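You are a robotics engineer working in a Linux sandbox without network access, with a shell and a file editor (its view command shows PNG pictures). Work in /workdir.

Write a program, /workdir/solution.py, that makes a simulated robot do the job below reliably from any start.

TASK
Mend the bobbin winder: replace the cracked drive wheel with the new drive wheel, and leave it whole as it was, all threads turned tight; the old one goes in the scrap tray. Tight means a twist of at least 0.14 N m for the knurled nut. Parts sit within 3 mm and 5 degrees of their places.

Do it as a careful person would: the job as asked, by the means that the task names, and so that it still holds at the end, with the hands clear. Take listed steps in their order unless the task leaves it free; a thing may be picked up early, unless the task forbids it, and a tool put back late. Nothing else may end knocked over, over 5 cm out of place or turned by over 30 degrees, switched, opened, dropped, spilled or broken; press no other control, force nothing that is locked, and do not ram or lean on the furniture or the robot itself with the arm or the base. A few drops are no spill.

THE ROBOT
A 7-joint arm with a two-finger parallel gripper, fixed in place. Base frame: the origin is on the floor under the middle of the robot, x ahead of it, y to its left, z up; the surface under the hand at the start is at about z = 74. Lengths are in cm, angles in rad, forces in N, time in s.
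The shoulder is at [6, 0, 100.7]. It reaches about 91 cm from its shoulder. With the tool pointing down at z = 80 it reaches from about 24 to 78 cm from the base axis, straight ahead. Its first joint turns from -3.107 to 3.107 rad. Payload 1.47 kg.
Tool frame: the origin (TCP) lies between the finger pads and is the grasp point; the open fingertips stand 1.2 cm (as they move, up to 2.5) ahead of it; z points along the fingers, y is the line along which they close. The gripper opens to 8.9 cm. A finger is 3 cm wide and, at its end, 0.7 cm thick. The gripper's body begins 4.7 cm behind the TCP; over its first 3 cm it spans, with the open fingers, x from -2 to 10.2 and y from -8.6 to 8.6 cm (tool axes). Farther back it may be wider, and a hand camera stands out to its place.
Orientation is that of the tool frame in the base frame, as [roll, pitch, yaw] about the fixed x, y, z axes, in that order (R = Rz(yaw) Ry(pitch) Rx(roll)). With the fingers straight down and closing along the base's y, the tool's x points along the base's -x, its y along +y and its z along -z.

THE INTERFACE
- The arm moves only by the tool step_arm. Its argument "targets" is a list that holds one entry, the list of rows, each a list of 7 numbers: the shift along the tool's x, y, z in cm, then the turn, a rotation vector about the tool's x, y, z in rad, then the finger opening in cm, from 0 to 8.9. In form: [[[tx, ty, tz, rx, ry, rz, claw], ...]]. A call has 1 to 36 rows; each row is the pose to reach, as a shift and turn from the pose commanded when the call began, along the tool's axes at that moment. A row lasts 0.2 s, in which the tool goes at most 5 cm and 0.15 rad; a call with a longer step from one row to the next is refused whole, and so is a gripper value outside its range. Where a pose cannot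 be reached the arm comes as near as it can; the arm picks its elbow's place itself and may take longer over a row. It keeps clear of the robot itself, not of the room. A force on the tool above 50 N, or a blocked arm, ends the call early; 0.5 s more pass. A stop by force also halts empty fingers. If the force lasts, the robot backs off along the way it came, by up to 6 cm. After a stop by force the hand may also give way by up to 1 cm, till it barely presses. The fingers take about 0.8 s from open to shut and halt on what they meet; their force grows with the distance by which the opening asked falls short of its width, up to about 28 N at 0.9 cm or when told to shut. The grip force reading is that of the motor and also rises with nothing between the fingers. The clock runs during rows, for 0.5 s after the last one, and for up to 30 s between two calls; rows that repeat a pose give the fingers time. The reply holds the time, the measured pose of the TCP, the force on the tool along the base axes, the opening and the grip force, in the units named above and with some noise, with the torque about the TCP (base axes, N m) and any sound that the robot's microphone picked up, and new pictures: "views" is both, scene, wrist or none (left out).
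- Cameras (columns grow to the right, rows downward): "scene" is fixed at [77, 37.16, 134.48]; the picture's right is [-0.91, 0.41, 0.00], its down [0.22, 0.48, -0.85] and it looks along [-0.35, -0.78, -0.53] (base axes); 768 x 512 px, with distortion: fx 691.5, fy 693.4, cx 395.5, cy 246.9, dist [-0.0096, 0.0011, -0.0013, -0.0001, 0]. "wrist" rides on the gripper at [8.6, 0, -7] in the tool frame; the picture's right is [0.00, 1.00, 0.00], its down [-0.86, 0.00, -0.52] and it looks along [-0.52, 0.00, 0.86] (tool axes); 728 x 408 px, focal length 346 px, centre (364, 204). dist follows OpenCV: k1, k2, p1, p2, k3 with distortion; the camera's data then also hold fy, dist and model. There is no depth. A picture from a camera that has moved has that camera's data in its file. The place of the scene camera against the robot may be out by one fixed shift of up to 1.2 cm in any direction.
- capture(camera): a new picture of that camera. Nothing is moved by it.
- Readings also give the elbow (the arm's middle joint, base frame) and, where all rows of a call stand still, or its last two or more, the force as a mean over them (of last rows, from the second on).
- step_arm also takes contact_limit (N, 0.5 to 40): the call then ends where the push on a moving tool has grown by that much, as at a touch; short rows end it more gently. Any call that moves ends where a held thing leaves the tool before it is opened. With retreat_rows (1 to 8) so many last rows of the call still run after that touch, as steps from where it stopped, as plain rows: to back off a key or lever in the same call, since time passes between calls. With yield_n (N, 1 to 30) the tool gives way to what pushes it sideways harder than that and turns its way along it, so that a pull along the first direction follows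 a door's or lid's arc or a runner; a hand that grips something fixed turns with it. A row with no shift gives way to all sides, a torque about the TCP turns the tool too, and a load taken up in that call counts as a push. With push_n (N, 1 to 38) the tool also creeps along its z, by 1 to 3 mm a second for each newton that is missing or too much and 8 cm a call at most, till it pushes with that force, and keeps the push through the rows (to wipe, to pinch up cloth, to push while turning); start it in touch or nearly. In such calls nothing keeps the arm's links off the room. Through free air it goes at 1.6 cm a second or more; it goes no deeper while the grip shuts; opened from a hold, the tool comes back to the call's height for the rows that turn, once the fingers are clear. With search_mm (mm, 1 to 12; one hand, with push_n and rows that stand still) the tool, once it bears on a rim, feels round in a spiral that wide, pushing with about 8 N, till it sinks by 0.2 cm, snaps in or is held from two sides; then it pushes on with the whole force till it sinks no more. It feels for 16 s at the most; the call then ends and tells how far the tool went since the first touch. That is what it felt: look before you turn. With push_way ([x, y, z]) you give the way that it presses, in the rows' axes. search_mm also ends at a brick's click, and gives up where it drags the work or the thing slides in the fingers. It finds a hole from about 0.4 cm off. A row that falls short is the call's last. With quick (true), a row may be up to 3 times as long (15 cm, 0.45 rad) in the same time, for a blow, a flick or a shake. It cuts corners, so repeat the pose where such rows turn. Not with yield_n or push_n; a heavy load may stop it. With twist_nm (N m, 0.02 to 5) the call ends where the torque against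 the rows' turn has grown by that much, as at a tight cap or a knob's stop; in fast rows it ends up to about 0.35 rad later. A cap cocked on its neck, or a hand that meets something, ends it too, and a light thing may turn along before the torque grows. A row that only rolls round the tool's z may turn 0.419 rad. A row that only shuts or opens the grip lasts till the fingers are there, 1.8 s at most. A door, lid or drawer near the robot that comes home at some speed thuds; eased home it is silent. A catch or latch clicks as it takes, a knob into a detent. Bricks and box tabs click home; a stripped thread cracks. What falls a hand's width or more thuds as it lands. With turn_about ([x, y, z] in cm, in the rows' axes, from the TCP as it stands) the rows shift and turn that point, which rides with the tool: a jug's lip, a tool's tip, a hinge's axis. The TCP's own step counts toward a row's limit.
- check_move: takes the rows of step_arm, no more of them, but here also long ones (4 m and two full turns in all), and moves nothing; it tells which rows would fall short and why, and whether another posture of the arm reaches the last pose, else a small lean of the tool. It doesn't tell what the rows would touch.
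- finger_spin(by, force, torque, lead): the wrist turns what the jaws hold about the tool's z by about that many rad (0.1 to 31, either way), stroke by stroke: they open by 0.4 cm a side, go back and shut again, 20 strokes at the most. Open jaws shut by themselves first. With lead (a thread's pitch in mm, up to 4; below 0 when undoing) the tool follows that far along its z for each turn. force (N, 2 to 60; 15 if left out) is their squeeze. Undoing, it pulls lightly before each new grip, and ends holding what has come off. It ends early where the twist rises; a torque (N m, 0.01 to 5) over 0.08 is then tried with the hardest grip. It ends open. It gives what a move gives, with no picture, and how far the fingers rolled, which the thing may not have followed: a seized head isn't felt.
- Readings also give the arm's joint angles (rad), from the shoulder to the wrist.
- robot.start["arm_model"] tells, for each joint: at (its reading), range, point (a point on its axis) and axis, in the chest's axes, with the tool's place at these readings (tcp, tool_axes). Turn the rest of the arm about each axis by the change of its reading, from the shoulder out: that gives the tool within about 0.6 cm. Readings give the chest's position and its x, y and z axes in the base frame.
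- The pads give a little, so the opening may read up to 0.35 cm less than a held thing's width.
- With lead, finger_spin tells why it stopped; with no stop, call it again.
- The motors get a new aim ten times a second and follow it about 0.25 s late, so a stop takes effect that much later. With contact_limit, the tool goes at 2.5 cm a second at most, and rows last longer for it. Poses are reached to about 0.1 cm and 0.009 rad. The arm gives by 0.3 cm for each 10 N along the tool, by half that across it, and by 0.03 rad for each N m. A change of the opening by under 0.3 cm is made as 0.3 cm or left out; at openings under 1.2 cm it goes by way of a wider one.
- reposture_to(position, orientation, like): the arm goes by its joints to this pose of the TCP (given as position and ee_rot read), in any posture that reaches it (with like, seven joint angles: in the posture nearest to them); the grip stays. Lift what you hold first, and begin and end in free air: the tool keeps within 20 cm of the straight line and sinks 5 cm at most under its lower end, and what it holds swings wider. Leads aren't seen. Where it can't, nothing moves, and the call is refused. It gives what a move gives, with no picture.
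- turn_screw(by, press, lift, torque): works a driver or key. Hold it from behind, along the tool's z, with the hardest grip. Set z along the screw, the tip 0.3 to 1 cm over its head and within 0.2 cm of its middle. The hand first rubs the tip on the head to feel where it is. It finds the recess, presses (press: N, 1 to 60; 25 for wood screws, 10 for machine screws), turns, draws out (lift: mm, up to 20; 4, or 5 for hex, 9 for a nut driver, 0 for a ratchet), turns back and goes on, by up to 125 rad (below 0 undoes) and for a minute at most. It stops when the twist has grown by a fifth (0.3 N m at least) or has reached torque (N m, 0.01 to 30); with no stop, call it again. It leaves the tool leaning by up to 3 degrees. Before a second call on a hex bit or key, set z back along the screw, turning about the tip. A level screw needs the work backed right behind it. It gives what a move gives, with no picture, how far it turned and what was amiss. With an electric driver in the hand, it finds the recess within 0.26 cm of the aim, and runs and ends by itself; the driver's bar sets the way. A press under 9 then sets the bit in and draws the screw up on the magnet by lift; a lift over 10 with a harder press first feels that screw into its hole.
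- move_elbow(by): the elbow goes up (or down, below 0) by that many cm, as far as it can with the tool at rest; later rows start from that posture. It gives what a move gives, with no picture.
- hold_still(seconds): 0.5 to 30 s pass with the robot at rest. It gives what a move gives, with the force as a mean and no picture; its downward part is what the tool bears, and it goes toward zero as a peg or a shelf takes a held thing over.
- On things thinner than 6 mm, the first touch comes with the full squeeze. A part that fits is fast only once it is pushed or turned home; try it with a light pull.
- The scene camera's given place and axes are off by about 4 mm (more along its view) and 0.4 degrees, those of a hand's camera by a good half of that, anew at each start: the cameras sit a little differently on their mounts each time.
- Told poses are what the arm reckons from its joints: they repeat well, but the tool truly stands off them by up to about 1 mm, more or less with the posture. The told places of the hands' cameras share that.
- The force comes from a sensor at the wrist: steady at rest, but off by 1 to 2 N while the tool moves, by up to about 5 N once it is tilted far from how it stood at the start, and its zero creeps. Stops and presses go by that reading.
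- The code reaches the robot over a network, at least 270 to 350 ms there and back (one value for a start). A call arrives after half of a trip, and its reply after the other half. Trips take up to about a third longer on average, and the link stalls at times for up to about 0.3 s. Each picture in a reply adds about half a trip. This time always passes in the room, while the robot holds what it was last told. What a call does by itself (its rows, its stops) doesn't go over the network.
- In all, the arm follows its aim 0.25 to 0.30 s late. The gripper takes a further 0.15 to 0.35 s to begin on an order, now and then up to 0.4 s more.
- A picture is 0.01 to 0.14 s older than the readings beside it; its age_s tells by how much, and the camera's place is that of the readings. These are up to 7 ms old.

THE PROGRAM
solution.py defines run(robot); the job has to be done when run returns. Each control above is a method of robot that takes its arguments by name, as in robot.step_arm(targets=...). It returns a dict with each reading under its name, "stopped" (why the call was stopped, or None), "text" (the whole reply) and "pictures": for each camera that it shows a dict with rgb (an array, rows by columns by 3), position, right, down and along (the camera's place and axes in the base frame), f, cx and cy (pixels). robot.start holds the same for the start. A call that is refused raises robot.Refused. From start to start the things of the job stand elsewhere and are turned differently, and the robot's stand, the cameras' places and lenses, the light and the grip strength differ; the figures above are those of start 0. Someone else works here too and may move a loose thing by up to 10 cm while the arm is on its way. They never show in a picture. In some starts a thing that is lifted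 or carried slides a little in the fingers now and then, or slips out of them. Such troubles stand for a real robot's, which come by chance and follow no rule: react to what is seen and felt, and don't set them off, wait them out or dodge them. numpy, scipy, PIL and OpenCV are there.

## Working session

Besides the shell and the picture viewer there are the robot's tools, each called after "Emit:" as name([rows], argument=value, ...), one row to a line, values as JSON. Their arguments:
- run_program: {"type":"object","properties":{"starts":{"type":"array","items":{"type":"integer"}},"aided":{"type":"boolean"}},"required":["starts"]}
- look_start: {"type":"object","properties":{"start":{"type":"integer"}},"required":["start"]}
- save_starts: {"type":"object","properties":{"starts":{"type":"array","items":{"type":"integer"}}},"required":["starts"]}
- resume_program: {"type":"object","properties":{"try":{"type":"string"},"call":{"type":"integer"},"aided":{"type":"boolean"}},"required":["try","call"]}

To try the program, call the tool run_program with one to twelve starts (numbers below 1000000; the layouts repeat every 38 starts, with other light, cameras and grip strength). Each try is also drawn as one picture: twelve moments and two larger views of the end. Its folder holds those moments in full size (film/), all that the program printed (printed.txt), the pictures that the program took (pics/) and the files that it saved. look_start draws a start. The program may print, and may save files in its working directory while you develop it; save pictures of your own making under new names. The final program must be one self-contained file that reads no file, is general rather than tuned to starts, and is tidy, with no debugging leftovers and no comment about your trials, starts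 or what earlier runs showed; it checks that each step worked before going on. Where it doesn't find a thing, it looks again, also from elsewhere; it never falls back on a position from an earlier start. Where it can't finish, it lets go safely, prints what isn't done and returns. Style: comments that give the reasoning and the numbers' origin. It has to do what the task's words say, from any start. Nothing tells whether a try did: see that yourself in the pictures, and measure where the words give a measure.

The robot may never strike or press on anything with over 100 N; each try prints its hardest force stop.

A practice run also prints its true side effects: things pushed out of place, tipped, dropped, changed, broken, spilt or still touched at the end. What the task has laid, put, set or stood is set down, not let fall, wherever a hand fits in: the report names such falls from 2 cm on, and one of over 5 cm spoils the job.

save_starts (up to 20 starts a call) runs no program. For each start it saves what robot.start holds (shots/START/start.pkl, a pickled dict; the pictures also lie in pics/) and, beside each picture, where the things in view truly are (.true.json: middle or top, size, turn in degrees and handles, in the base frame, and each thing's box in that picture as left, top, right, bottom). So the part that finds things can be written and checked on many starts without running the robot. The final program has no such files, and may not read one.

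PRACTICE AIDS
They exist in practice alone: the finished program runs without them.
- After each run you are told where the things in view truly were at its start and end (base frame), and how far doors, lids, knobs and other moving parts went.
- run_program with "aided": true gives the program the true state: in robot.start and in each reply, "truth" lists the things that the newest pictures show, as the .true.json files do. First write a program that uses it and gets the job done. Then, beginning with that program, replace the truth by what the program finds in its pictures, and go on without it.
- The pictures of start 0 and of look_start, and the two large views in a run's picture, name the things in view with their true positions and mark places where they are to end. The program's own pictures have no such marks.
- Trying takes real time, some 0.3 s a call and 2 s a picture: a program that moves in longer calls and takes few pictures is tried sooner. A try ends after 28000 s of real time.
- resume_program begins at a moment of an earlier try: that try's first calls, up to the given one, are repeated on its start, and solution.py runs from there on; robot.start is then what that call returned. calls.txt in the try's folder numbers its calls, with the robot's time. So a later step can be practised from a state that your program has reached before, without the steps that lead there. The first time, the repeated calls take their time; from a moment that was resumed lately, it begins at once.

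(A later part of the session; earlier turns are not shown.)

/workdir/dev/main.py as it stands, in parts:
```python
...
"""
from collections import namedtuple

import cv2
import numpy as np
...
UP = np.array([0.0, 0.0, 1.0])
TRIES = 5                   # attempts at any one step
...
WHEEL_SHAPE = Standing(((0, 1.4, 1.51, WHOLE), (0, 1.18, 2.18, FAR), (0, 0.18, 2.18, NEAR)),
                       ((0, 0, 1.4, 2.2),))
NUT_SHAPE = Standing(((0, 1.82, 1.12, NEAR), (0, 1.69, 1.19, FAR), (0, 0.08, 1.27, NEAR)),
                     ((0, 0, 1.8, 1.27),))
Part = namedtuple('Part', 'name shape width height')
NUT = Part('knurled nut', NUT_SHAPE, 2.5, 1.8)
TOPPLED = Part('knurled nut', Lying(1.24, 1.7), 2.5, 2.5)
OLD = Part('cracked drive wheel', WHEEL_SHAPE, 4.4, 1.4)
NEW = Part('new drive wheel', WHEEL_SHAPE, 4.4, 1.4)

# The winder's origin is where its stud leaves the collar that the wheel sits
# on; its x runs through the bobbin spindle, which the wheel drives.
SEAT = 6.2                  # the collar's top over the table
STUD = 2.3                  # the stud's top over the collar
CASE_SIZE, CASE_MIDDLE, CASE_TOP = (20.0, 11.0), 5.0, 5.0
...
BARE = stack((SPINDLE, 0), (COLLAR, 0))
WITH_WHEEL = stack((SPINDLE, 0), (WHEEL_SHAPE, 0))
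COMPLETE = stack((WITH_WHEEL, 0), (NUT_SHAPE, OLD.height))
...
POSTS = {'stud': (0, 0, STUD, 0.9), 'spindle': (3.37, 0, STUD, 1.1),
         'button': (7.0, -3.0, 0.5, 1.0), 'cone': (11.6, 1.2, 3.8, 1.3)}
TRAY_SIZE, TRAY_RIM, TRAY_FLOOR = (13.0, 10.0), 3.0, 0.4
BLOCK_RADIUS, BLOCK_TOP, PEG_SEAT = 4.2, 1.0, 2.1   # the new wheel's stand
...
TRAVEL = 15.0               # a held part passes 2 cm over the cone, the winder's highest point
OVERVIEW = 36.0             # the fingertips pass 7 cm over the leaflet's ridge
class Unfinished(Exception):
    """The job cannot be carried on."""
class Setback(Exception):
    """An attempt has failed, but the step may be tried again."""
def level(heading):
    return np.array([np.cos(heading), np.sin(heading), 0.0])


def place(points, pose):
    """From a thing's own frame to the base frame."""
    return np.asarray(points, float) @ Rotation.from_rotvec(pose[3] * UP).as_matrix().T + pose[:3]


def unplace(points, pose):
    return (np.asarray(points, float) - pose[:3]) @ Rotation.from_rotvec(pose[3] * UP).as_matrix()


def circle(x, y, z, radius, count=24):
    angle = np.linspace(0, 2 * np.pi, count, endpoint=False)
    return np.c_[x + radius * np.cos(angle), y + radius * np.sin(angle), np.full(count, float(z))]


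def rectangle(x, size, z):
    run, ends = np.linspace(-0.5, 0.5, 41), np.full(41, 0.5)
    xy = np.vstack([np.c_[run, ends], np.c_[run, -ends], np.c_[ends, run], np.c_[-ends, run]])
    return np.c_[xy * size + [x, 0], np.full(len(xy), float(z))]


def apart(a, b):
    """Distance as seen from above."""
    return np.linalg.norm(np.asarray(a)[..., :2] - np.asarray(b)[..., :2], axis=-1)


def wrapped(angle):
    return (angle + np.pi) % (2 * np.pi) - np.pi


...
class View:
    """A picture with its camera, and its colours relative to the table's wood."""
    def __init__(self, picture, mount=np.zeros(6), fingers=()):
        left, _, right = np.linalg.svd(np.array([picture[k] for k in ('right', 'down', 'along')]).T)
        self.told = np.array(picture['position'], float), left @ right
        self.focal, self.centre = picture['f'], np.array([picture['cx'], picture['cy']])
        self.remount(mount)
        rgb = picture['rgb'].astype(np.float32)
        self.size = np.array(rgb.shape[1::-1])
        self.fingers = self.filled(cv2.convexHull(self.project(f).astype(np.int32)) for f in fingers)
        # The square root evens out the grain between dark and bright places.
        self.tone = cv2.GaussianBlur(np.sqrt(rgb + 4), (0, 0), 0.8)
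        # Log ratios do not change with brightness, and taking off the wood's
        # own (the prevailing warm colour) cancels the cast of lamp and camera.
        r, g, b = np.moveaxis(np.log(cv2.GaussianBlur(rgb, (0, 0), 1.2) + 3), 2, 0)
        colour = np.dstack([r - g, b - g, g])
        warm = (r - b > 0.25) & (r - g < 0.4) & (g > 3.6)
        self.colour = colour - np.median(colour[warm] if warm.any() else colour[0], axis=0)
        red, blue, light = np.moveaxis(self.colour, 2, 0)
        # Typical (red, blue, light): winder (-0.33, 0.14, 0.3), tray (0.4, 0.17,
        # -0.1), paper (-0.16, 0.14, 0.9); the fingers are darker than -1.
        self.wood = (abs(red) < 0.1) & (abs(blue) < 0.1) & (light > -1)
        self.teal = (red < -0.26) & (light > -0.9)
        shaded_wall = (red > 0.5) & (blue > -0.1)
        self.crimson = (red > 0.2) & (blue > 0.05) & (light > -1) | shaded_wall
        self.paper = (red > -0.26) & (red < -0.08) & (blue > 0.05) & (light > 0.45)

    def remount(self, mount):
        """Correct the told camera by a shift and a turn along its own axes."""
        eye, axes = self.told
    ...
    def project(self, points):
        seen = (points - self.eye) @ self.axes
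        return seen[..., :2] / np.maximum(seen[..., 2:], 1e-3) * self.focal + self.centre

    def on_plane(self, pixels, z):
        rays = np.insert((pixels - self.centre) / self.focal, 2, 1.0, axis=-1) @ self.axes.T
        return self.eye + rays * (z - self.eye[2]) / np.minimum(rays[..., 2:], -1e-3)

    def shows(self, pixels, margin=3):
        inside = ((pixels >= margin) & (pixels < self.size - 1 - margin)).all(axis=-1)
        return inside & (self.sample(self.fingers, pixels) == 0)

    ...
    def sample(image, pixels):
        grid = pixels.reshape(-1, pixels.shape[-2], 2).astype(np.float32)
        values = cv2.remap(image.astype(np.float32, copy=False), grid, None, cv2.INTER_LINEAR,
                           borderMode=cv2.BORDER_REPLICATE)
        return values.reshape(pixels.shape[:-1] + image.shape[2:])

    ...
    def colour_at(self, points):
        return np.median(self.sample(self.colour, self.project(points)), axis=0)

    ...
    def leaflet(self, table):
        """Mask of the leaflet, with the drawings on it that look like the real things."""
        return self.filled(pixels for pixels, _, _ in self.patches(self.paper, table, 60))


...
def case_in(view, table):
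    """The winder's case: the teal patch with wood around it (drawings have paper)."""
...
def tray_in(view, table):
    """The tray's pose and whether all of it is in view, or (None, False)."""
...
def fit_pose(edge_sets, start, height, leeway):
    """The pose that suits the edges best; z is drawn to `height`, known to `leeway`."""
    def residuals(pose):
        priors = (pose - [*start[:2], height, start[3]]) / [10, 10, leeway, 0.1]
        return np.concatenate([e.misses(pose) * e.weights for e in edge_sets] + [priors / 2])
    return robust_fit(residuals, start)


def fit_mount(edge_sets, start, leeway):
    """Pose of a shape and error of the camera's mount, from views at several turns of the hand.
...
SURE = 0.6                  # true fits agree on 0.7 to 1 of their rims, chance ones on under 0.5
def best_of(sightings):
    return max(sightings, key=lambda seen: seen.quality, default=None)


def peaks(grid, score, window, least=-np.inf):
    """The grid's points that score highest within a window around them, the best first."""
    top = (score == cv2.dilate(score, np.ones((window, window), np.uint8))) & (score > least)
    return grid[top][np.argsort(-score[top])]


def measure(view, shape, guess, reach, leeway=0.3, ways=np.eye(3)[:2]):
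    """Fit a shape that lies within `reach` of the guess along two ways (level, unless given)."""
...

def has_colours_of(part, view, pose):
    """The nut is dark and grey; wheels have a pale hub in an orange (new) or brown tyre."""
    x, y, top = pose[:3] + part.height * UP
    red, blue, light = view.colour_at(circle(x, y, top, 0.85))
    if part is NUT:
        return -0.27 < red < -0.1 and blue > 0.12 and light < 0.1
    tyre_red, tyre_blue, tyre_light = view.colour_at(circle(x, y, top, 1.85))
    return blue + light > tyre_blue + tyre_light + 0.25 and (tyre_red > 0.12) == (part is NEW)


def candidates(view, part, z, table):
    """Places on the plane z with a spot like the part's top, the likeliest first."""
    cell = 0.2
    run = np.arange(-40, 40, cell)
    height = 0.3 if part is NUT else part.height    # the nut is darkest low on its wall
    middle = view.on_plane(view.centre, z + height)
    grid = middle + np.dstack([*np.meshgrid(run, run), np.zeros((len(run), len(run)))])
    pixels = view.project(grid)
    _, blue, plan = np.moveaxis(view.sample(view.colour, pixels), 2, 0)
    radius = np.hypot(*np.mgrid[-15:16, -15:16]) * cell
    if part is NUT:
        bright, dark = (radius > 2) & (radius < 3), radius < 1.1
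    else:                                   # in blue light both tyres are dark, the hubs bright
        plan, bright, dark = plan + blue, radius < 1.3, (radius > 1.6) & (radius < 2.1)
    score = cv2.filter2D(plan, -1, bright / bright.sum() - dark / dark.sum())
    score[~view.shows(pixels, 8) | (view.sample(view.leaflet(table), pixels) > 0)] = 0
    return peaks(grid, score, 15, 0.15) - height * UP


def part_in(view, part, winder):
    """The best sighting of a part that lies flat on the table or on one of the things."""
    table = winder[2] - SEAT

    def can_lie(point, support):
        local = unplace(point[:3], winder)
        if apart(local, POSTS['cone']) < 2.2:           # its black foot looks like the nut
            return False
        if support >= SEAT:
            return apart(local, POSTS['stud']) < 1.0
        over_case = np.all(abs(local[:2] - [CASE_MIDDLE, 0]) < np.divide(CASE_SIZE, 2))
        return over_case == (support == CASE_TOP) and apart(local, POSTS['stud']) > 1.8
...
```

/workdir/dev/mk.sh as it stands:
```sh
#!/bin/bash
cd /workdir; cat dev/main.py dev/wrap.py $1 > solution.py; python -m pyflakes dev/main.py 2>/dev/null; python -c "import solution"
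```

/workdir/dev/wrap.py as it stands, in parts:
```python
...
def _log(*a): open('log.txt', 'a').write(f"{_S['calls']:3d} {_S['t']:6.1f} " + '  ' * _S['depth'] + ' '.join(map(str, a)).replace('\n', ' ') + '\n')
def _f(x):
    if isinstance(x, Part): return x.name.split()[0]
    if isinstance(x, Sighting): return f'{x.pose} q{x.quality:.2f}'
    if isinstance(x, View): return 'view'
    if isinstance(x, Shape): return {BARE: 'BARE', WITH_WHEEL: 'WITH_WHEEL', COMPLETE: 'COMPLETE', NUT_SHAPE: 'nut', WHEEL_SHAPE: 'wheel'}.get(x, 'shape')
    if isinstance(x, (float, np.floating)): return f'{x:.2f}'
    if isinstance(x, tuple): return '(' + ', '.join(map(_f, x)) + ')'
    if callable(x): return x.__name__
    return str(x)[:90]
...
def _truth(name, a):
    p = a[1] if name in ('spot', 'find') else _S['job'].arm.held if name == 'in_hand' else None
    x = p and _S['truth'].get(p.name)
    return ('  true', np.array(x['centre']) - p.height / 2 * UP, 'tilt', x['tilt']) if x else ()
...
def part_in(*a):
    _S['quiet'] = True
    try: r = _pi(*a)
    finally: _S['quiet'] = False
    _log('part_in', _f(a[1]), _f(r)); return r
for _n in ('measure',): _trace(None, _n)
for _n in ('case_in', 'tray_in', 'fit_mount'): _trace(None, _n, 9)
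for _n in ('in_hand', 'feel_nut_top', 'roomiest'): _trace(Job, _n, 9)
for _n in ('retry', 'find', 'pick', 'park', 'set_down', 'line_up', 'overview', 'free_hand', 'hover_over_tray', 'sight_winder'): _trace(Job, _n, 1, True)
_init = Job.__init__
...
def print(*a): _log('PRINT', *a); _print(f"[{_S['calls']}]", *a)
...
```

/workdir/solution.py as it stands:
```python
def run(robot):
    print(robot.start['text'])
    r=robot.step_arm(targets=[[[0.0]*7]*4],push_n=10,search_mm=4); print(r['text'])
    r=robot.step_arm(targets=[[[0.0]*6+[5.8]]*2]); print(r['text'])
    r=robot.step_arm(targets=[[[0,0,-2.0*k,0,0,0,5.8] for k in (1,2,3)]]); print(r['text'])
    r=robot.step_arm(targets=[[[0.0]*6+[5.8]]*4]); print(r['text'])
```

```bash
cd /workdir && python - <<'EOF'
s=open('dev/main.py').read()
def rep(a,b,n=1):
    global s
    assert s.count(a)==n,(a,s.count(a)); s=s.replace(a,b)
rep("""        # Typical (red, blue, light): winder (-0.33, 0.14, 0.3), tray (0.4, 0.17,
        # -0.1), paper (-0.16, 0.14, 0.9); the fingers are darker than -1.
""","""        # Typical (red, blue, light): winder (-0.33, 0.14, 0.3), tray (0.4, 0.17, -0.1),
        # paper (-0.16, 0.14, 0.9), nut (-0.18, 0.2, -0.5). Below -1 colours get vague.
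""")
rep("""(blue > 0.05) & (light > 0.45)
""","""(blue > 0.05) & (light > 0.45)
        black = (red > -0.3) & (red < 0.1) & (light < -1.3)
        self.charcoal = (red > -0.27) & (red < -0.08) & (blue > 0.08) & (light < 0.1) | black
""")
i=s.index("def has_colours_of")
s=s[:i]+'''def has_colours_of(part, view, pose):
    """The nut is dark and grey; wheels have a pale hub in an orange (new) or brown tyre."""
    if part in NUTS:
        return view.sample(view.charcoal, view.project(circle(*pose[:2], pose[2] + 1.6, 0.7))).mean() > 0.6
    x, y, top = pose[:3] + part.height * UP
    _, hub_blue, hub_light = view.colour_at(circle(x, y, top, 0.85))
    tyre_red, tyre_blue, tyre_light = view.colour_at(circle(x, y, top, 1.85))
    return hub_blue + hub_light > tyre_blue + tyre_light + 0.25 and (tyre_red > 0.12) == (part is NEW)


def hole_darkness(view, pose):
    """How much darker the middle of a standing nut's top is than the rest (a log ratio)."""
    x, y, top = pose[:3] + NUT.height * UP
    return view.colour_at(circle(x, y, top, 0.7))[2] - view.colour_at(circle(x, y, top, 0.12))[2]


def candidates(view, part, z, table):
    """Places on the plane z with a spot like the part, the likeliest first."""
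    cell, height = 0.2, 1.4                 # a wheel's top, and well inside the nut however it lies
    run = np.arange(-40, 40, cell)
    middle = view.on_plane(view.centre, z + height)
    grid = middle + np.dstack([*np.meshgrid(run, run), np.zeros((len(run), len(run)))])
    pixels = view.project(grid)
    radius = np.hypot(*np.mgrid[-15:16, -15:16]) * cell
    if part in NUTS:
        image, inner, outer = view.charcoal, radius < 1.2, (radius > 1.9) & (radius < 2.7)
    else:                                   # in blue light both tyres are dark, the hubs bright
        image, inner, outer = view.colour[..., 1:].sum(axis=2), radius < 1.3, (radius > 1.6) & (radius < 2.1)
    score = cv2.filter2D(view.sample(image, pixels), -1, inner / inner.sum() - outer / outer.sum())
    score[~view.shows(pixels, 8) | (view.sample(view.leaflet(table), pixels) > 0)] = 0
    return peaks(grid, score, 15, 0.3 if part in NUTS else 0.15) - height * UP


def part_in(view, part, winder, block):
    """The best sighting of a part that rests on the table or on one of the things."""
    table = winder[2] - SEAT

    def can_lie(point, support):
        local = unplace(point[:3], winder)
        if apart(local, POSTS['cone']) < 2.2:           # its black foot looks like the nut
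            return False
        if support >= SEAT:
            return apart(local, POSTS['stud']) < 1.0
        if support == BLOCK_TOP:
            return block is not None and apart(point, block) < BLOCK_RADIUS
        over_case = np.all(abs(local[:2] - [CASE_MIDDLE, 0]) < np.divide(CASE_SIZE, 2))
        return over_case == (support == CASE_TOP) and apart(local, POSTS['stud']) > 1.8

    # On the stud, the nut rests on its top or thread; a wheel may catch on the spindle.
    others = {NUT: (BLOCK_TOP, SEAT + OLD.height, SEAT + STUD), TOPPLED: (BLOCK_TOP,)}
    headings = np.arange(12) * np.pi / 12 if part is TOPPLED else [0]
    found = []
    for support in (0, CASE_TOP, *others.get(part, (PEG_SEAT, SEAT, SEAT + 1.2))):
        points = [p for p in candidates(view, part, table + support, table) if can_lie(p, support)]
        for point in points[:3 if part in NUTS else 8]:
            seen = best_of(measure(view, part.shape, np.r_[point, h], 0.9, leeway=0.05) for h in headings)
            if seen.quality > SURE and has_colours_of(part, view, seen.pose) and can_lie(seen.pose, support):
                found.append(seen)
    return best_of(found)


# ---------------------------------------------------------------------- moving

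SHOULDER = np.array([6.0, 0.0, 100.7])
# From the arm's model: with the fingers down the wrist's centre is 7.6 nearer than the
# TCP and 24.7 above it. It gets 64.9 from the shoulder at most; 0.4 is kept in hand.
WRIST_IN, WRIST_UP, STRETCH = 7.6, 24.7, 64.5
WRIST_RANGE = 2.6           # of the last joint; nearer its stops the elbow swings out
PAD_HALF_WIDTH = 1.5
PLAY = 1.2                  # how much wider than a part the fingers open to pass it

# Held 0.7 off the pads' middle, the nut stands out of their lower corner when the hand
# leans. A cylinder of its shape falls over from 52 degrees on, and back up from 38.
TIPPING_SHIFT, TIPPING_LEAN = 0.7, np.radians(64)

# The hand's heading, the TCP's shift from the part along that, and the width held.
Grip = namedtuple('Grip', 'yaw shift width')


def tip_reach(opening):
    """How far the fingertips stand ahead of the TCP: they swing on 5.5 cm links."""
    return np.sqrt(5.5 ** 2 - (opening / 2 - 0.9) ** 2) - 3.0


def grip_height(part):
    """The TCP over a part's underside such that the shut fingertips stay 0.3 above that."""
    return tip_reach(part.width) + 0.3


def azimuth(point):
    return np.arctan2(*(point[:2] - SHOULDER[:2])[::-1])


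def drawn_in(point):
    """The point, brought as near as it must be for the fingers to hang straight down there."""
    reach = np.sqrt(STRETCH ** 2 - (point[2] + WRIST_UP - SHOULDER[2]) ** 2) + WRIST_IN
    return point - max(apart(point, SHOULDER) - reach, 0) * level(azimuth(point))


def within_reach(point):
    """The same, but by lowering the point as long as that gains anything."""
    rise = np.sqrt(max(STRETCH ** 2 - (apart(point, SHOULDER) - WRIST_IN) ** 2, 9.0 ** 2))
    return drawn_in(np.r_[point[:2], min(point[2], SHOULDER[2] + rise - WRIST_UP)])


def wrist_angle(point, yaw):
    """About what the last joint reads with the fingers down over a point."""
    return wrapped(azimuth(point) - yaw)


def tool_axes(yaw, lean):
    """Fingers down and the camera's side (x) at a heading; a lean lifts that side."""
    upright = np.column_stack([level(yaw), -level(yaw + np.pi / 2), -UP])
    return upright @ Rotation.from_rotvec([0, lean, 0]).as_matrix()


def gap_to(obstacles, pose, boxes):
    """Least gap between top points and boxes (x from, x to, |y| from, |y| to, underside)."""
    x, y, z = unplace(obstacles, pose).T
    gaps = [np.maximum.reduce([x0 - x, x - x1, y0 - abs(y), abs(y) - y1])[z > underside]
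            for x0, x1, y0, y1, underside in boxes]
    return np.concatenate(gaps).min(initial=99)


def clearance(obstacles, tcp, yaw, opening):
    """Room for the hand, lowered to `tcp`: its fingertips, fingers, links and body."""
    half = opening / 2
    return gap_to(obstacles, np.r_[tcp, yaw],
                  [(-PAD_HALF_WIDTH, PAD_HALF_WIDTH, half - 0.8, half + 0.7, -2.6),
                   (-PAD_HALF_WIDTH, PAD_HALF_WIDTH, 0, half + 1.5, -0.5),
                   (-2, 2, 0, half + 3.5, 1.5), (-2, 10.2, 0, 8.6, 4.2)])


def sight_gap(obstacles, point, yaw):
    """Room for the camera's slanting line of sight to a part, from just above it."""
    return gap_to(obstacles, np.r_[point[:3], yaw], [(0, 2.8, 0, 1.2, 2.2), (0, 4.4, 0, 1.2, 4.0)])


class Arm:
    """Moves in base-frame terms. Rows count from the commanded pose, so that is tracked."""

    def __init__(self, robot):
        self.robot, self.opening, self.lean = robot, 8.9, 0.0
        self.held, self.grip = None, None
        self.read(robot.start)
        self.rebase()

    def read(self, reply):
        self.reply, self.joints = reply, reply['joint angles']
        self.at = np.array(reply['position'], float)
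        self.axes = Rotation.from_euler('xyz', reply['ee_rot']).as_matrix()
        self.width = reply['grip_width']
        if self.held and self.width < self.grip.width - 0.6:
            name, self.held = self.held.name, None
            self.rebase()
            raise Setback(f'the {name} slipped out of the fingers')
        return reply['stopped'] or ''

    def send(self, control, **arguments):
        """Run one of the robot's controls. Gives the reason why it stopped, if it did."""
        try:
            return self.read(control(**arguments))
        except self.robot.Refused as refusal:
            raise Setback(f'a move was refused ({refusal})') from None

    def call(self, control, **arguments):
        """The same for routines after which the robot holds the pose that it is in."""
        stopped = self.send(control, **arguments)
        self.rebase()
        return stopped

    def rebase(self):
        self.aim, self.aim_axes = self.at.copy(), self.axes.copy()

    @property
    def yaw(self):
        return np.arctan2(self.aim_axes[1, 0], self.aim_axes[0, 0])

    def fingers(self):
        """Corners of the two fingers, which widen toward their knuckles."""
        half, tip = self.width / 2, tip_reach(self.width)
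        outline = [(0, 0), (0.7, 0), (1.5, 3.3), (3.2, 5.5), (0, 6.5)]
        corners = np.array([[x, half + out, tip - back] for out, back in outline
                            for x in (-PAD_HALF_WIDTH, PAD_HALF_WIDTH)])
        return [self.at + (corners * [1, side, 1]) @ self.axes.T for side in (1, -1)]

    def rows(self, shift, turn, count, **limits):
        rows = [[*map(float, np.r_[shift, turn] * (k + 1) / count), float(self.opening)]
                for k in range(count)]
        return self.send(self.robot.step_arm, targets=[rows], **limits)

    def turn(self, yaw):
        """Roll to a heading, the way round that keeps the last joint within its stops."""
        short = wrapped(self.yaw - yaw)
        ends_at = self.joints[6] + short
        angle = short + 2 * np.pi * np.round((wrist_angle(self.at, yaw) - ends_at) / (2 * np.pi))
        if abs(angle) < 0.3:                # so little is left to the next move
            return
        if self.rows(np.zeros(3), angle * UP, int(np.ceil(abs(angle) / 0.35))):
            self.rebase()
            raise Setback('the hand met something as it turned')
        self.aim_axes = self.aim_axes @ Rotation.from_rotvec(angle * UP).as_matrix()

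    def move(self, target, yaw=None, step=3.0, touch=None):
        """Go straight to a point. With `touch` (N), stop on contact and say whether that came."""
        axes = tool_axes(self.yaw if yaw is None else yaw, self.lean)
        limits = {'contact_limit': touch} if touch else {}
        # After a search the commanded pose may lie off the measured one: hence a second go.
        for tolerance in (0.4, 1.0):
            way, turn = target - self.aim, Rotation.from_matrix(self.aim_axes.T @ axes).as_rotvec()
            count = np.ceil(max(np.linalg.norm(way) / step, np.linalg.norm(turn) / 0.12))
            stopped = self.rows(self.aim_axes.T @ way, turn, int(np.clip(count, 1, 36)), **limits)
            if touch and 'as much as was asked' in stopped:
                # The commanded pose stays on the line of the rows.
                share = np.clip((self.at - self.aim) @ way / max(way @ way, 1e-9), 0, 1)
                self.aim = self.aim + share * way
                self.aim_axes = self.aim_axes @ Rotation.from_rotvec(share * turn).as_matrix()
                return True
            if not stopped and np.linalg.norm(self.at - target) < tolerance:
                self.aim, self.aim_axes = np.array(target, float), axes
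                return False
            self.rebase()
            if stopped:
                break
        raise Setback(stopped or 'the place is out of reach')

    def to_height(self, z, **how):
        return self.move(np.r_[self.aim[:2], z], **how)

    def lean_by(self, angle):
        self.lean = angle
        self.move(self.aim)

    def settle(self, target, yaw):
        """Go to a point and take out what the arm misses it by (it has 0.1 cm of play)."""
        for _ in range(3):
            self.move(target, yaw)
            askew = Rotation.from_matrix(self.axes.T @ self.aim_axes).magnitude()
            if np.linalg.norm(self.at - target) < 0.08 and askew < 0.008:
                return
            self.rebase()
        self.move(target, yaw)

    def jaws(self, opening):
        self.opening = opening
        if opening > 0:
            self.held = None
        self.rows(np.zeros(3), np.zeros(3), 2)

    def feel_in(self):
        """Press with 10 N and circle by up to 4 mm until the held part sinks."""
        self.call(self.robot.step_arm, targets=[[[0.0] * 7] * 4], push_n=10, search_mm=4)

    def spin(self, way, torque):
        """Turn the nut by up to 20 strokes, following its thread. Gives the stop and the rise."""
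        self.held = None
        stopped = self.call(self.robot.finger_spin, by=31.0 * way, force=15, torque=torque,
                            lead=10 * PITCH * way)
        self.opening = self.width
        return stopped, -PITCH * self.reply.get('fingers rolled', 0) / (2 * np.pi)


# --------------------------------------------------------------------- the job

class Job:
    def __init__(self, robot):
        self.robot, self.arm = robot, Arm(robot)
        self.table = 74.0                   # as told; corrected by touching the winder
        self.mount = np.zeros(6)            # the wrist camera's error
        self.winder = self.tray = self.block = None
        self.leaflet = np.empty((0, 3))
        self.bare_spots = []
        self.last_seen = {}                 # poses of the parts that are not in the hand
        self.nut_on = True                  # on its thread, by however little
        self.nut_top = None                 # its height when tight, by touch

    def retry(self, step):
        """Run a step until it gets through without a setback."""
        for _ in range(TRIES):
            try:
                return step()
            except Setback as setback:
                print(f'Setback: {setback}.')
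                reason = str(setback)
                self.free_hand()
        raise Unfinished(reason)

    # ---- getting about

    def look(self):
        picture = self.robot.capture(camera='wrist')['pictures']['wrist']
        return View(picture, self.mount, self.arm.fingers())

    @property
    def work_yaw(self):
        """The fingers close across the winder, clear of the spindle."""
        heading = self.winder[3]
        return heading if abs(wrist_angle(self.winder, heading)) < WRIST_RANGE else heading + np.pi

    def rise(self, height=TRAVEL):
        """Go up to at least that height over the table, and hang the fingers straight."""
        arm = self.arm
        top = within_reach(np.r_[arm.aim[:2], self.table + height])
        if top[2] > arm.aim[2] + 0.2:
            arm.move(top)
        if arm.lean:
            arm.lean_by(0.0)

    def travel(self, point, yaw, height=TRAVEL):
        """Go to a height over a point, passing above everything but the leaflet."""
        arm = self.arm
        goal = within_reach(np.r_[point[:2], self.table + height])
        self.rise(max(height, TRAVEL))
        # The camera swings out as the hand turns: do that at the end farther from the
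        # leaflet. But travelling with the last joint at its stop would twist the whole arm.
        here, there = (apart(self.leaflet, p).min(initial=99) for p in (arm.aim, goal))
        if here >= there or abs(arm.joints[6]) > WRIST_RANGE + 0.2:
            arm.turn(yaw)
        if abs(arm.joints[2]) > 0.6:        # the upper arm has rolled and let the elbow down
            arm.call(self.robot.move_elbow, by=10.0)
        arm.move(within_reach(np.r_[goal[:2], max(arm.aim[2], goal[2])]))
        arm.turn(yaw)
        if arm.aim[2] > goal[2] + 0.01 or abs(wrapped(arm.yaw - yaw)) > 1e-3:
            arm.move(goal, yaw)

    def overview(self, point):
        """Look at the surroundings of a point from high up, from the robot's side."""
        arm, yaw = self.arm, azimuth(point) - 2.5
        # The camera looks back at a slant, so the hand stands 14 cm off the point.
        goal = drawn_in(np.r_[point[:2], self.table + OVERVIEW] + 14 * level(yaw))
        self.rise()
        if not arm.held:
            arm.opening = 8.9               # the fingers hide least when wide open
        arm.move(drawn_in(np.r_[arm.aim[:2], goal[2]]))
        # Going by the joints also brings the elbow up, wherever it was.
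        like = [azimuth(goal), 0, 0, 1.6, 0, 1.4, wrist_angle(goal, yaw)]
        with suppress(Setback):             # then the view from here has to do
            arm.call(self.robot.reposture_to, position=goal.tolist(),
                     orientation=[np.pi, 0.0, float(wrapped(yaw))], like=[float(q) for q in like])
        return self.look()

    def wider_views(self, point):
        """Overviews of a point, then from around it, since things hide behind one another."""
        for shift in (0 * UP, *(16 * level(azimuth(point) + k * np.pi / 2) for k in range(4))):
            yield self.overview(point[:3] + shift)

    def obstacles(self, but=None, leaflet=True):
        """Top points of all that the hand has to keep off."""
        found = [place(rectangle(CASE_MIDDLE, CASE_SIZE, CASE_TOP - SEAT), self.winder)]
        found += [place(circle(*post), self.winder) for post in POSTS.values()]
        if leaflet:
            found.append(self.leaflet)
        if self.tray is not None:
            found.append(place(rectangle(0, TRAY_SIZE, TRAY_RIM), self.tray))
        if self.block is not None:
            found.append(circle(*self.block[:2], self.table + BLOCK_TOP, BLOCK_RADIUS))
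        found += [circle(*at[:2], at[2] + part.height, part.width / 2)
                  for part, at in self.last_seen.items() if part is not but]
        return np.vstack(found)

    def headings(self, point):
        """Headings of the hand over a point, every 15 degrees, the usual one and its like first."""
        yaws = [yaw for yaw in self.work_yaw + np.arange(24) * np.pi / 12
                if abs(wrist_angle(point, yaw)) < WRIST_RANGE]
        return sorted(yaws, key=lambda yaw: abs(wrist_angle(point, yaw) - wrist_angle(point, self.work_yaw)))

    def roomiest(self, part, point, grips):
        """The first grip that has 1 cm of room around the hand, else the one with the most."""
        obstacles = self.obstacles(but=part)

        def room(grip):
            tcp = point[:3] + grip.shift * level(grip.yaw) + grip_height(part) * UP
            return min(clearance(obstacles, tcp, grip.yaw, grip.width + PLAY), 1.0)
        return max(grips, key=room)

    def clear_view(self, part, point, yaws):
        """The first heading from which nothing hides the part, else the best."""
        obstacles = self.obstacles(but=part, leaflet=False)
        above = point[:3] + (TRAVEL - SEAT) * UP
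        return max(yaws, key=lambda yaw: (clearance(self.leaflet, above, yaw, 8.9) > 0,
                                          min(sight_gap(obstacles, point, yaw), 0.0)))

    # ---- finding things

    def find_winder(self):
        """Find the winder from high up: where the fixed camera shows it, else all around."""
        hints = [case_in(View(self.robot.capture(camera='scene')['pictures']['scene']), self.table)]
        if self.winder is not None:
            hints.append(self.winder)
        ahead = azimuth(self.arm.at)
        hints += [SHOULDER + 52 * level(ahead + turn) for turn in (0, 0.6, 1.2, -0.6, -1.2)]
        for case in hints:
            for _ in range(2):              # the second look is centred on what the first showed
                if case is not None:
                    view = self.overview(case)
                    case = case_in(view, self.table)
                if case is not None and self.take_stock(view, case):
                    return view
        raise Unfinished('the winder is not to be seen')

    def take_stock(self, view, case):
        """Find which end of the case the stud is on, and note what stands around."""
        ends = [np.r_[case[:2] - CASE_MIDDLE * level(heading)[:2], self.table + SEAT, heading]
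                for heading in (case[3], case[3] + np.pi)]
        seen = best_of(measure(view, shape, end, 2.0, leeway=0.05)
                       for end in ends for shape in (COMPLETE, WITH_WHEEL, BARE))
        if seen.quality < SURE:
            return False
        self.winder = np.r_[seen.pose[:2], self.table + SEAT, seen.pose[3]]
        # The table that the leaflet covers or hides counts as taken, to any height.
        rows, columns = np.nonzero(view.leaflet(self.table)[::5, ::5])
        self.leaflet = view.on_plane(5.0 * np.c_[columns, rows], self.table) + 50 * UP
        tray, _ = tray_in(view, self.table)
        self.tray = self.tray if tray is None else tray

        def bare(point):
            pixels = view.project(np.vstack([circle(*point, radius) for radius in (1.5, 3, 5)]))
            return view.shows(pixels).all() and view.sample(view.wood, pixels).mean() > 0.95

        # The arm reaches 24 to 78 cm from its base; keep well inside that.
        around = np.vstack([circle(*self.winder[:2], 0, radius, 36) for radius in (12, 15, 18, 22)])
        self.bare_spots = [point for point in around
                           if 42 < apart(point, [0, 0]) < 68 and bare(point + self.table * UP)]
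        return True

    def sight_winder(self, shape):
        """Measure the stud, with what should be on it, from just above: the winder is loose."""
        for _ in range(3):
            self.travel(self.winder, self.work_yaw)
            view = self.look()
            seen = measure(view, shape, self.winder, 1.2)
            if seen.quality > SURE:
                shift = apart(seen.pose, self.winder)
                self.winder = fit_pose([seen.edges], seen.pose, self.table + SEAT, 0.02)
                if shift < 0.6:
                    return view
            else:
                self.find_winder()
        raise Setback('the stud does not look as it should')

    def calibrate(self):
        """Learn how the wrist camera really sits, and the exact height of the winder."""
        self.sight_winder(COMPLETE)
        edge_sets, way = [], np.sign(wrist_angle(self.winder, self.work_yaw))
        for quarter in (0, 1, 2):
            self.travel(self.winder, self.work_yaw + way * quarter * np.pi / 2, TRAVEL - 1)
            seen = measure(self.look(), COMPLETE, self.winder, 1.2)
            if seen.quality < SURE - 0.1:   # from the side, more of the rims lie in shadow
                raise Setback('the nut is not to be made out')
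            edge_sets.append(seen.edges)
        self.winder, self.mount = fit_mount(edge_sets, self.winder, 0.3)
        self.nut_top = self.feel_nut_top()
        if self.nut_top is None:
            raise Setback('the nut is not there to touch')
        self.winder[2] = self.nut_top - NUT.height - OLD.height
        self.winder, self.mount = fit_mount(edge_sets, self.winder, 0.01)
        self.table = self.winder[2] - SEAT

    def feel_nut_top(self):
        """Touch the nut from above with nearly shut fingers. Gives None if it is not there."""
        arm, opening = self.arm, 1.2
        expected = self.winder[2] + OLD.height + NUT.height + tip_reach(opening)
        self.travel(self.winder, self.work_yaw, TRAVEL - 1)
        arm.jaws(opening)
        touched = arm.to_height(expected - 0.7, step=0.1, touch=3)
        top = arm.at[2] - tip_reach(opening)
        arm.to_height(arm.aim[2] + 1.5)
        return top if touched else None

    def spot(self, view, *kinds):
        """Note and name the part that the picture shows most clearly, of those given."""
        found, best = None, None
        for part in kinds:
            seen = part_in(view, part, self.winder, self.block)
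            if seen and (best is None or seen.quality > best.quality):
                found, best = part, seen
            if best and best.quality > 0.85:
                break
        if found:
            self.forget(*kinds)
            self.last_seen[found] = best.pose
        return found

    def forget(self, *parts):
        for part in parts:
            self.last_seen.pop(part, None)

    def find(self, *kinds):
        """Look for a part where it was last, then farther afield. Gives it and a close view."""
        last = next((part for part in kinds if part in self.last_seen), None)
        middle = self.last_seen.get(last, self.winder)

        def leads():
            yield last
            for view in self.wider_views(middle):
                case = case_in(view, self.table)
                if case is not None and apart(case, place([CASE_MIDDLE, 0, 0], self.winder)) > 2:
                    self.take_stock(view, case)     # the winder itself may have been moved
                yield self.spot(view, *kinds)

        for part in filter(None, leads()):
            pose = self.last_seen[part]
            self.travel(pose, self.clear_view(part, pose, self.headings(pose)), TRAVEL + 1)
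            self.arm.jaws(8.9)
            view = self.look()
            part = self.spot(view, *kinds)
            if part:
                return part, view
        raise Unfinished(f'the {kinds[0].name} is not to be seen')

    def on_stud(self, part):
        return apart(self.last_seen[part], self.winder) < 0.5

    def in_tray(self, part):
        return self.tray is not None and np.all(
            abs(unplace(self.last_seen[part][:3], self.tray)[:2]) < np.divide(TRAY_SIZE, 2))

    def hover_over_tray(self):
        """Stand over the tray's middle, with the hand turned so that it fits in."""
        for _ in range(4):
            if self.tray is not None:
                grips = [Grip(yaw, 0, OLD.width) for yaw in self.headings(self.tray)]
                self.travel(self.tray, self.roomiest(OLD, self.tray, grips).yaw, TRAVEL + 3)
                self.tray, whole = tray_in(self.look(), self.table)
                if whole and apart(self.tray, self.arm.aim) < 2.5:
                    return
            if self.tray is None:
                trays = (tray_in(view, self.table)[0] for view in self.wider_views(self.winder))
                self.tray = next((tray for tray in trays if tray is not None), None)
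        raise Unfinished('the scrap tray is not to be seen')

    # ---- handling parts

    def grips_for(self, part, tipping):
        """Ways to take a part where it lies, the best first. Shifted ones fit next to a wall."""
        pose = self.last_seen[part]
        if self.on_stud(part):
            return [Grip(self.work_yaw, 0, part.width)]
        shifts = (TIPPING_SHIFT, 0, -TIPPING_SHIFT) if tipping else (0, 0.8, -0.8)
        if part is not TOPPLED:
            return [Grip(yaw, shift, part.width) for shift in shifts for yaw in self.headings(pose)]
        # Across its wall if that can be; else by its ends, to fetch it into the open.
        grips = [Grip(pose[3] + turn, shift, part.width) for shift in shifts for turn in (0, np.pi)]
        grips += [Grip(pose[3] + turn, shift, NUT.height)
                  for shift in (0, 0.9, -0.9) for turn in (np.pi / 2, -np.pi / 2)]
        return [grip for grip in grips if abs(wrist_angle(pose, grip.yaw)) < WRIST_RANGE + 0.4]

    def locate(self, part, yaw, opening):
        """Measure a part from two heights, the second as low as the hand has room."""
        arm, pose = self.arm, self.last_seen[part]
        self.travel(pose, yaw)
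        arm.jaws(opening)
        first = measure(self.look(), part.shape, pose, 2.0, leeway=1.0)
        if first.quality < SURE:
            raise Setback(f'the {part.name} is not where it was')
        low, obstacles = first.pose[:3] + (grip_height(part) + 3.2) * UP, self.obstacles(but=part)
        while low[2] < arm.aim[2] - 1 and clearance(obstacles, low, yaw, opening) < 0.2:
            low = low + UP
        if arm.move(low, yaw, touch=5):
            raise Setback(f'something is in the way of the {part.name}')
        second = measure(self.look(), part.shape, first.pose, 0.5)
        if second.quality < SURE:
            raise Setback(f'the {part.name} is not where it was')
        self.last_seen[part] = fit_pose([first.edges, second.edges], second.pose, second.pose[2], 1.0)

    def pick(self, part, tipping=False):
        """Take a part by its sides and lift it."""
        arm, pose = self.arm, self.last_seen[part]
        grip = self.roomiest(part, pose, self.grips_for(part, tipping))
        yaws = [grip.yaw] if self.on_stud(part) else [grip.yaw] + self.headings(pose)
        self.locate(part, self.clear_view(part, pose, yaws), grip.width + PLAY)
        pose = self.last_seen[part]
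        if part is TOPPLED:                 # its heading is known better now
            grip = self.roomiest(part, pose, self.grips_for(part, tipping))
        tcp = pose[:3] + grip.shift * level(grip.yaw) + grip_height(part) * UP
        room = clearance(self.obstacles(but=part, leaflet=False), tcp, grip.yaw, grip.width + PLAY)
        if room < -0.3 and not self.on_stud(part):
            raise Setback(f'the fingers have no room around the {part.name}')
        if abs(wrapped(arm.yaw - grip.yaw)) > 0.3:
            self.travel(tcp, grip.yaw)
        if arm.opening != grip.width + PLAY:
            arm.jaws(grip.width + PLAY)
        arm.settle(np.r_[tcp[:2], max(arm.aim[2] - 1, tcp[2] + 2.2)], grip.yaw)
        if arm.to_height(tcp[2], step=0.4, touch=5):
            raise Setback(f'the fingers met something at the {part.name}')
        self.take_hold(part, grip)

    def take_hold(self, part, grip):
        arm = self.arm
        arm.jaws(0)
        if abs(arm.width - grip.width) > 0.4:
            raise Setback(f'the fingers missed the {part.name}')
        arm.held, arm.grip = part, grip
        self.forget(part)
        # Slowly at first: the part may have to slide off a stud or peg.
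        arm.to_height(arm.aim[2] + 2.8, step=0.4)

    def in_hand(self, view=None):
        """Where the held part is now, by sight: it may have slid in the fingers."""
        arm, part = self.arm, self.arm.held
        guess = np.r_[arm.at - arm.grip.shift * level(arm.yaw) - grip_height(part) * UP, 0]
        seen = measure(view or self.look(), part.shape, guess, 1.2, ways=np.array([level(arm.yaw), UP]))
        if seen.quality < SURE:
            raise Setback(f'the {part.name} sits askew in the fingers')
        return seen.pose[:3]

    def set_down(self, support):
        """Lower the held part until it bears on something at about that height; let go."""
        arm, part = self.arm, self.arm.held
        rest = support + grip_height(part)
        touched = arm.to_height(rest + 1.5, touch=4) or arm.to_height(rest - 0.8, step=0.15, touch=3)
        if not touched or arm.at[2] > rest + 1.6:
            self.bare_spots = [point for point in self.bare_spots if apart(point, arm.at) > 5]
            raise Setback(f'the {part.name} found no place to stand')
        self.last_seen[part] = np.r_[arm.at[:2], support, arm.yaw]
        arm.jaws(arm.grip.width + 0.9)
        self.rise()

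    def best_spot(self, lanes):
        """A bare spot near the stud, and one of its lanes of points that keeps clear of things."""
        if not self.bare_spots:
            raise Unfinished('there is no free place on the table')
        obstacles = self.obstacles()

        def merit(spot, lane):
            room = min(apart(obstacles, point).min() for point in lane)
            return (min(room, 8 if len(lane) == 1 else 11) - 0.25 * apart(spot, self.winder)
                    + 0.2 * apart(self.leaflet, spot).min(initial=25))
        options = [(spot + self.table * UP, lane) for spot in self.bare_spots for lane in lanes(spot)]
        return max(options, key=lambda option: merit(*option))

    def park(self):
        """Put the held part on a free patch of table."""
        arm = self.arm
        spot, _ = self.best_spot(lambda spot: [[spot]])
        grips = [arm.grip._replace(yaw=yaw) for yaw in self.headings(spot)]
        self.travel(spot, self.roomiest(arm.held, spot, grips).yaw)
        self.set_down(self.table)

    def tip_over(self):
        """Set the held nut down leaning so far that it falls on by a quarter turn in all."""
        # The hand leans across the arm's plane, where the wrist stays high; it then
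        # lies low over a lane that runs 25 cm back from the spot.
        spot, lane = self.best_spot(lambda spot: [spot + np.outer([0, 6, 12, 18, 25], level(azimuth(spot) + turn))
                                                  for turn in (-2.0, -1.6, -1.2, 1.2, 1.6, 2.0)])
        back = lane[-1] - lane[0]
        self.travel(spot, np.arctan2(-back[1], -back[0]))
        self.arm.lean_by(TIPPING_LEAN)
        self.set_down(self.table)

    def free_hand(self):
        """Put down whatever is held, and rise clear."""
        arm = self.arm
        for _ in range(3):
            try:
                if arm.held:
                    self.park()
                if arm.opening == 0:
                    arm.jaws(min(max(arm.width + 0.9, 3.4), 8.9))
                return self.rise()
            except (Setback, Unfinished) as trouble:
                print(f'While clearing the hand: {trouble}.')

    # ---- the nut

    def straddle_nut(self, underside):
        """Stand with open fingers on either side of the nut, exactly on the stud's axis."""
        arm, tcp = self.arm, np.r_[self.winder[:2], underside + grip_height(NUT)]
        arm.jaws(NUT.width + PLAY)
        arm.turn(self.work_yaw)
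        if arm.aim[2] > tcp[2] + 1:
            arm.settle(tcp + 2.2 * UP, self.work_yaw)
            if arm.move(tcp, step=0.4, touch=5):
                raise Setback('the fingers met something at the nut')
        arm.settle(tcp, self.work_yaw)

    def unscrew_nut(self):
        """Spin the nut off its stud (about six turns) and end up holding it."""
        view = self.sight_winder(WITH_WHEEL)
        seated = self.winder + np.r_[OLD.height * UP, 0]
        seen = measure(view, NUT_SHAPE, seated + np.r_[0.4 * UP, 0], 0.6, ways=np.array([level(self.arm.yaw), UP]))
        underside = seated[2] + (np.clip(seen.pose[2] - seated[2], 0, 0.9) if seen.quality > SURE else 0)
        for torque in (0.6, 0.6, 0.6, 1.2, 1.2, 1.2):
            self.straddle_nut(underside)
            stopped, rise = self.arm.spin(-1, torque)
            underside = min(underside + rise, self.winder[2] + STUD)
            if 'come off' in stopped or 'nothing' in stopped:
                self.nut_on = False
                self.last_seen[NUT] = np.r_[self.winder[:2], underside, 0]
                return self.take_hold(NUT, Grip(self.arm.yaw, 0, NUT.width))
        raise Setback('the nut does not come off')

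    def fetch_nut(self):
        """End up holding the loose nut with its hole down, wherever and however it lies."""
        for _ in range(7):                  # once out of a corner, then three quarter turns at most
            part, view = self.find(*NUTS)
            if self.on_stud(part):          # it may have caught the thread, so never just pull
                return self.unscrew_nut()
            if part is NUT and hole_darkness(view, self.last_seen[NUT]) < 0.25:
                return self.pick(NUT)
            self.pick(part, tipping=True)
            if self.arm.grip[1:] == (TIPPING_SHIFT, NUT.width):
                self.tip_over()
            else:
                self.park()
        raise Setback('the nut will not stand on its open end')

    def line_up(self, shape):
        """Bring the held part to 0.8 over the stud, which should look like `shape`."""
        arm = self.arm
        at = self.in_hand(self.sight_winder(shape))
        # The arm has 0.1 cm of play, so each round settles for a little less.
        for tolerance in (0.05, 0.07, 0.1, 0.12, 0.15):
            arm.move(arm.aim + self.winder[:3] + (STUD + 0.8) * UP - at)
            at = self.in_hand()
            if apart(at, self.winder) < tolerance:
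                return at
        raise Setback(f'the {arm.held.name} does not line up with the stud')

    # ---- the steps

    def survey(self):
        if self.spot(self.find_winder(), NEW):
            self.block = self.last_seen[NEW]
        self.calibrate()

    def remove_nut(self):
        """Take the nut off and leave it on the table, out of the way."""
        if self.nut_on:
            self.unscrew_nut()
            self.park()
        part, _ = self.find(*NUTS)
        if self.last_seen[part][2] > self.table + 0.6 or self.in_tray(part):
            self.fetch_nut()
            self.park()

    def scrap_old_wheel(self):
        """Lift the cracked wheel off the stud and lay it in the tray."""
        for _ in range(3):
            self.find(OLD)
            if self.in_tray(OLD):
                return
            self.pick(OLD)
            self.hover_over_tray()
            self.arm.move(np.r_[self.tray[:2], self.arm.aim[2]])
            self.set_down(self.table + TRAY_FLOOR)
        raise Setback('the cracked wheel does not stay in the tray')

    def fit_new_wheel(self):
        """Slide the new wheel down the stud, onto the collar."""
        arm = self.arm
        for _ in range(3):
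            self.find(NEW)
            if self.on_stud(NEW) and self.last_seen[NEW][2] < self.winder[2] + 0.3:
                return
            self.pick(NEW)
            at = self.line_up(BARE)
            arm.to_height(arm.aim[2] + self.winder[2] - at[2] - 0.5, step=0.12, touch=6)
            # The fit is close, and the tyre only just passes the spindle: it often catches.
            searches = 0
            while self.in_hand()[2] > self.winder[2] + 0.25:
                if searches == 3:
                    raise Setback('the new wheel does not go down on the stud')
                arm.feel_in()
                searches += 1
            self.last_seen[NEW] = self.winder.copy()
            arm.jaws(NEW.width + PLAY)
        raise Setback('the new wheel does not stay seated')

    def fit_nut(self):
        """Set the nut on the stud, spin it tight, and feel that it is down as far as it was."""
        arm = self.arm
        if self.nut_on:                     # an attempt was broken off: start the thread afresh
            self.unscrew_nut()
            self.park()
        self.fetch_nut()
        at = self.line_up(WITH_WHEEL)
        seat = self.winder[2] + NEW.height
        if not arm.to_height(arm.aim[2] + seat - at[2], step=0.1, touch=4):
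            raise Setback('the nut did not meet the stud')
        at = self.in_hand()
        if apart(at, self.winder) > 0.25:
            raise Setback('the nut slid off the end of the stud')
        self.nut_on, underside, stopped = True, at[2], ''
        for torque in (TIGHT,) * 5 + (TIGHT - 0.06,):
            self.straddle_nut(underside)
            stopped, rise = arm.spin(1, torque)
            underside = max(underside + rise, seat)
            if 'rose to the torque' in stopped or 'nothing' in stopped:
                break
        top = self.feel_nut_top()
        if top is None:
            self.nut_on = False
            raise Setback('the nut fell off the stud')
        if top > self.nut_top + 0.15:
            raise Setback('the nut is not down on the wheel')
        if 'rose to the torque' not in stopped:
            raise Setback('the nut does not come tight')


def run(robot):
    job = Job(robot)
    steps = [('finding the winder', job.survey), ('taking the nut off', job.remove_nut),
             ('scrapping the cracked wheel', job.scrap_old_wheel),
             ('fitting the new wheel', job.fit_new_wheel), ('tightening the nut', job.fit_nut)]
    outcome = 'The new wheel is on, the nut is tight and the cracked wheel is in the scrap tray.'
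    for index, (_, step) in enumerate(steps):
        try:
            job.retry(step)
        except Unfinished as reason:
            outcome = f'Stopped, as {reason}. Not done: ' + ', '.join(name for name, _ in steps[index:]) + '.'
            break
    job.free_hand()
    with suppress(Setback):
        job.rise(TRAVEL + 8)
    print(outcome)
'''
rep("from collections import namedtuple\n","from collections import namedtuple\nfrom contextlib import suppress\n")
rep("""NEW = Part('new drive wheel', WHEEL_SHAPE, 4.4, 1.4)
""","""NEW = Part('new drive wheel', WHEEL_SHAPE, 4.4, 1.4)
NUTS = (NUT, TOPPLED)       # the one nut, on an end or on its side
PITCH = 0.1                 # of its thread, an M6
TIGHT = 0.25                # N m: well over the 0.14 asked, and under the 0.3 at which the pads slip
""")
rep("""        if self.spot(self.find_winder(), NEW):
            self.block = self.last_seen[NEW]
        self.calibrate()
""","""        if self.spot(self.find_winder(), NEW):
            self.block = self.last_seen[NEW]
        self.calibrate()
        self.last_seen[OLD] = self.winder.copy()
""")
open('dev/main.py','w').write(s)

w=open('dev/wrap.py').read()
w=w.replace("isinstance(x, Shape): return {BARE","isinstance(x, Grip): return f'grip({np.degrees(x.yaw):.0f},{x.shift},{x.width})'\n    if isinstance(x, (Standing, Lying)): return {BARE")
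w=w.replace("if isinstance(x, Part): return x.name.split()[0]","if isinstance(x, Part): return 'toppled' if x is TOPPLED else x.name.split()[0]")
w=w.replace("p = a[1] if name in ('spot', 'find')","p = a[1] if name in ('find', 'locate')")
w=w.replace("_log('part_in', _f(a[1]), _f(r)); return r","_log('part_in', _f(a[1]), _f(r), *_truth('find', a)); return r")
w=w.replace("for _n in ('case_in', 'tray_in', 'fit_mount')","for _n in ('case_in', 'tray_in', 'fit_mount', 'hole_darkness')")
w=w.replace("('in_hand', 'feel_nut_top', 'roomiest')","('in_hand', 'feel_nut_top', 'roomiest', 'clear_view')")
w=w.replace("'hover_over_tray', 'sight_winder')","'hover_over_tray', 'sight_winder', 'tip_over', 'unscrew_nut', 'fetch_nut', 'locate')")
open('dev/wrap.py','w').write(w)
EOF
dev/mk.sh; python -m pyflakes dev/main.py; wc -l dev/main.py
```

```text
1193 dev/main.py
python3.13: No module named pyflakes
```

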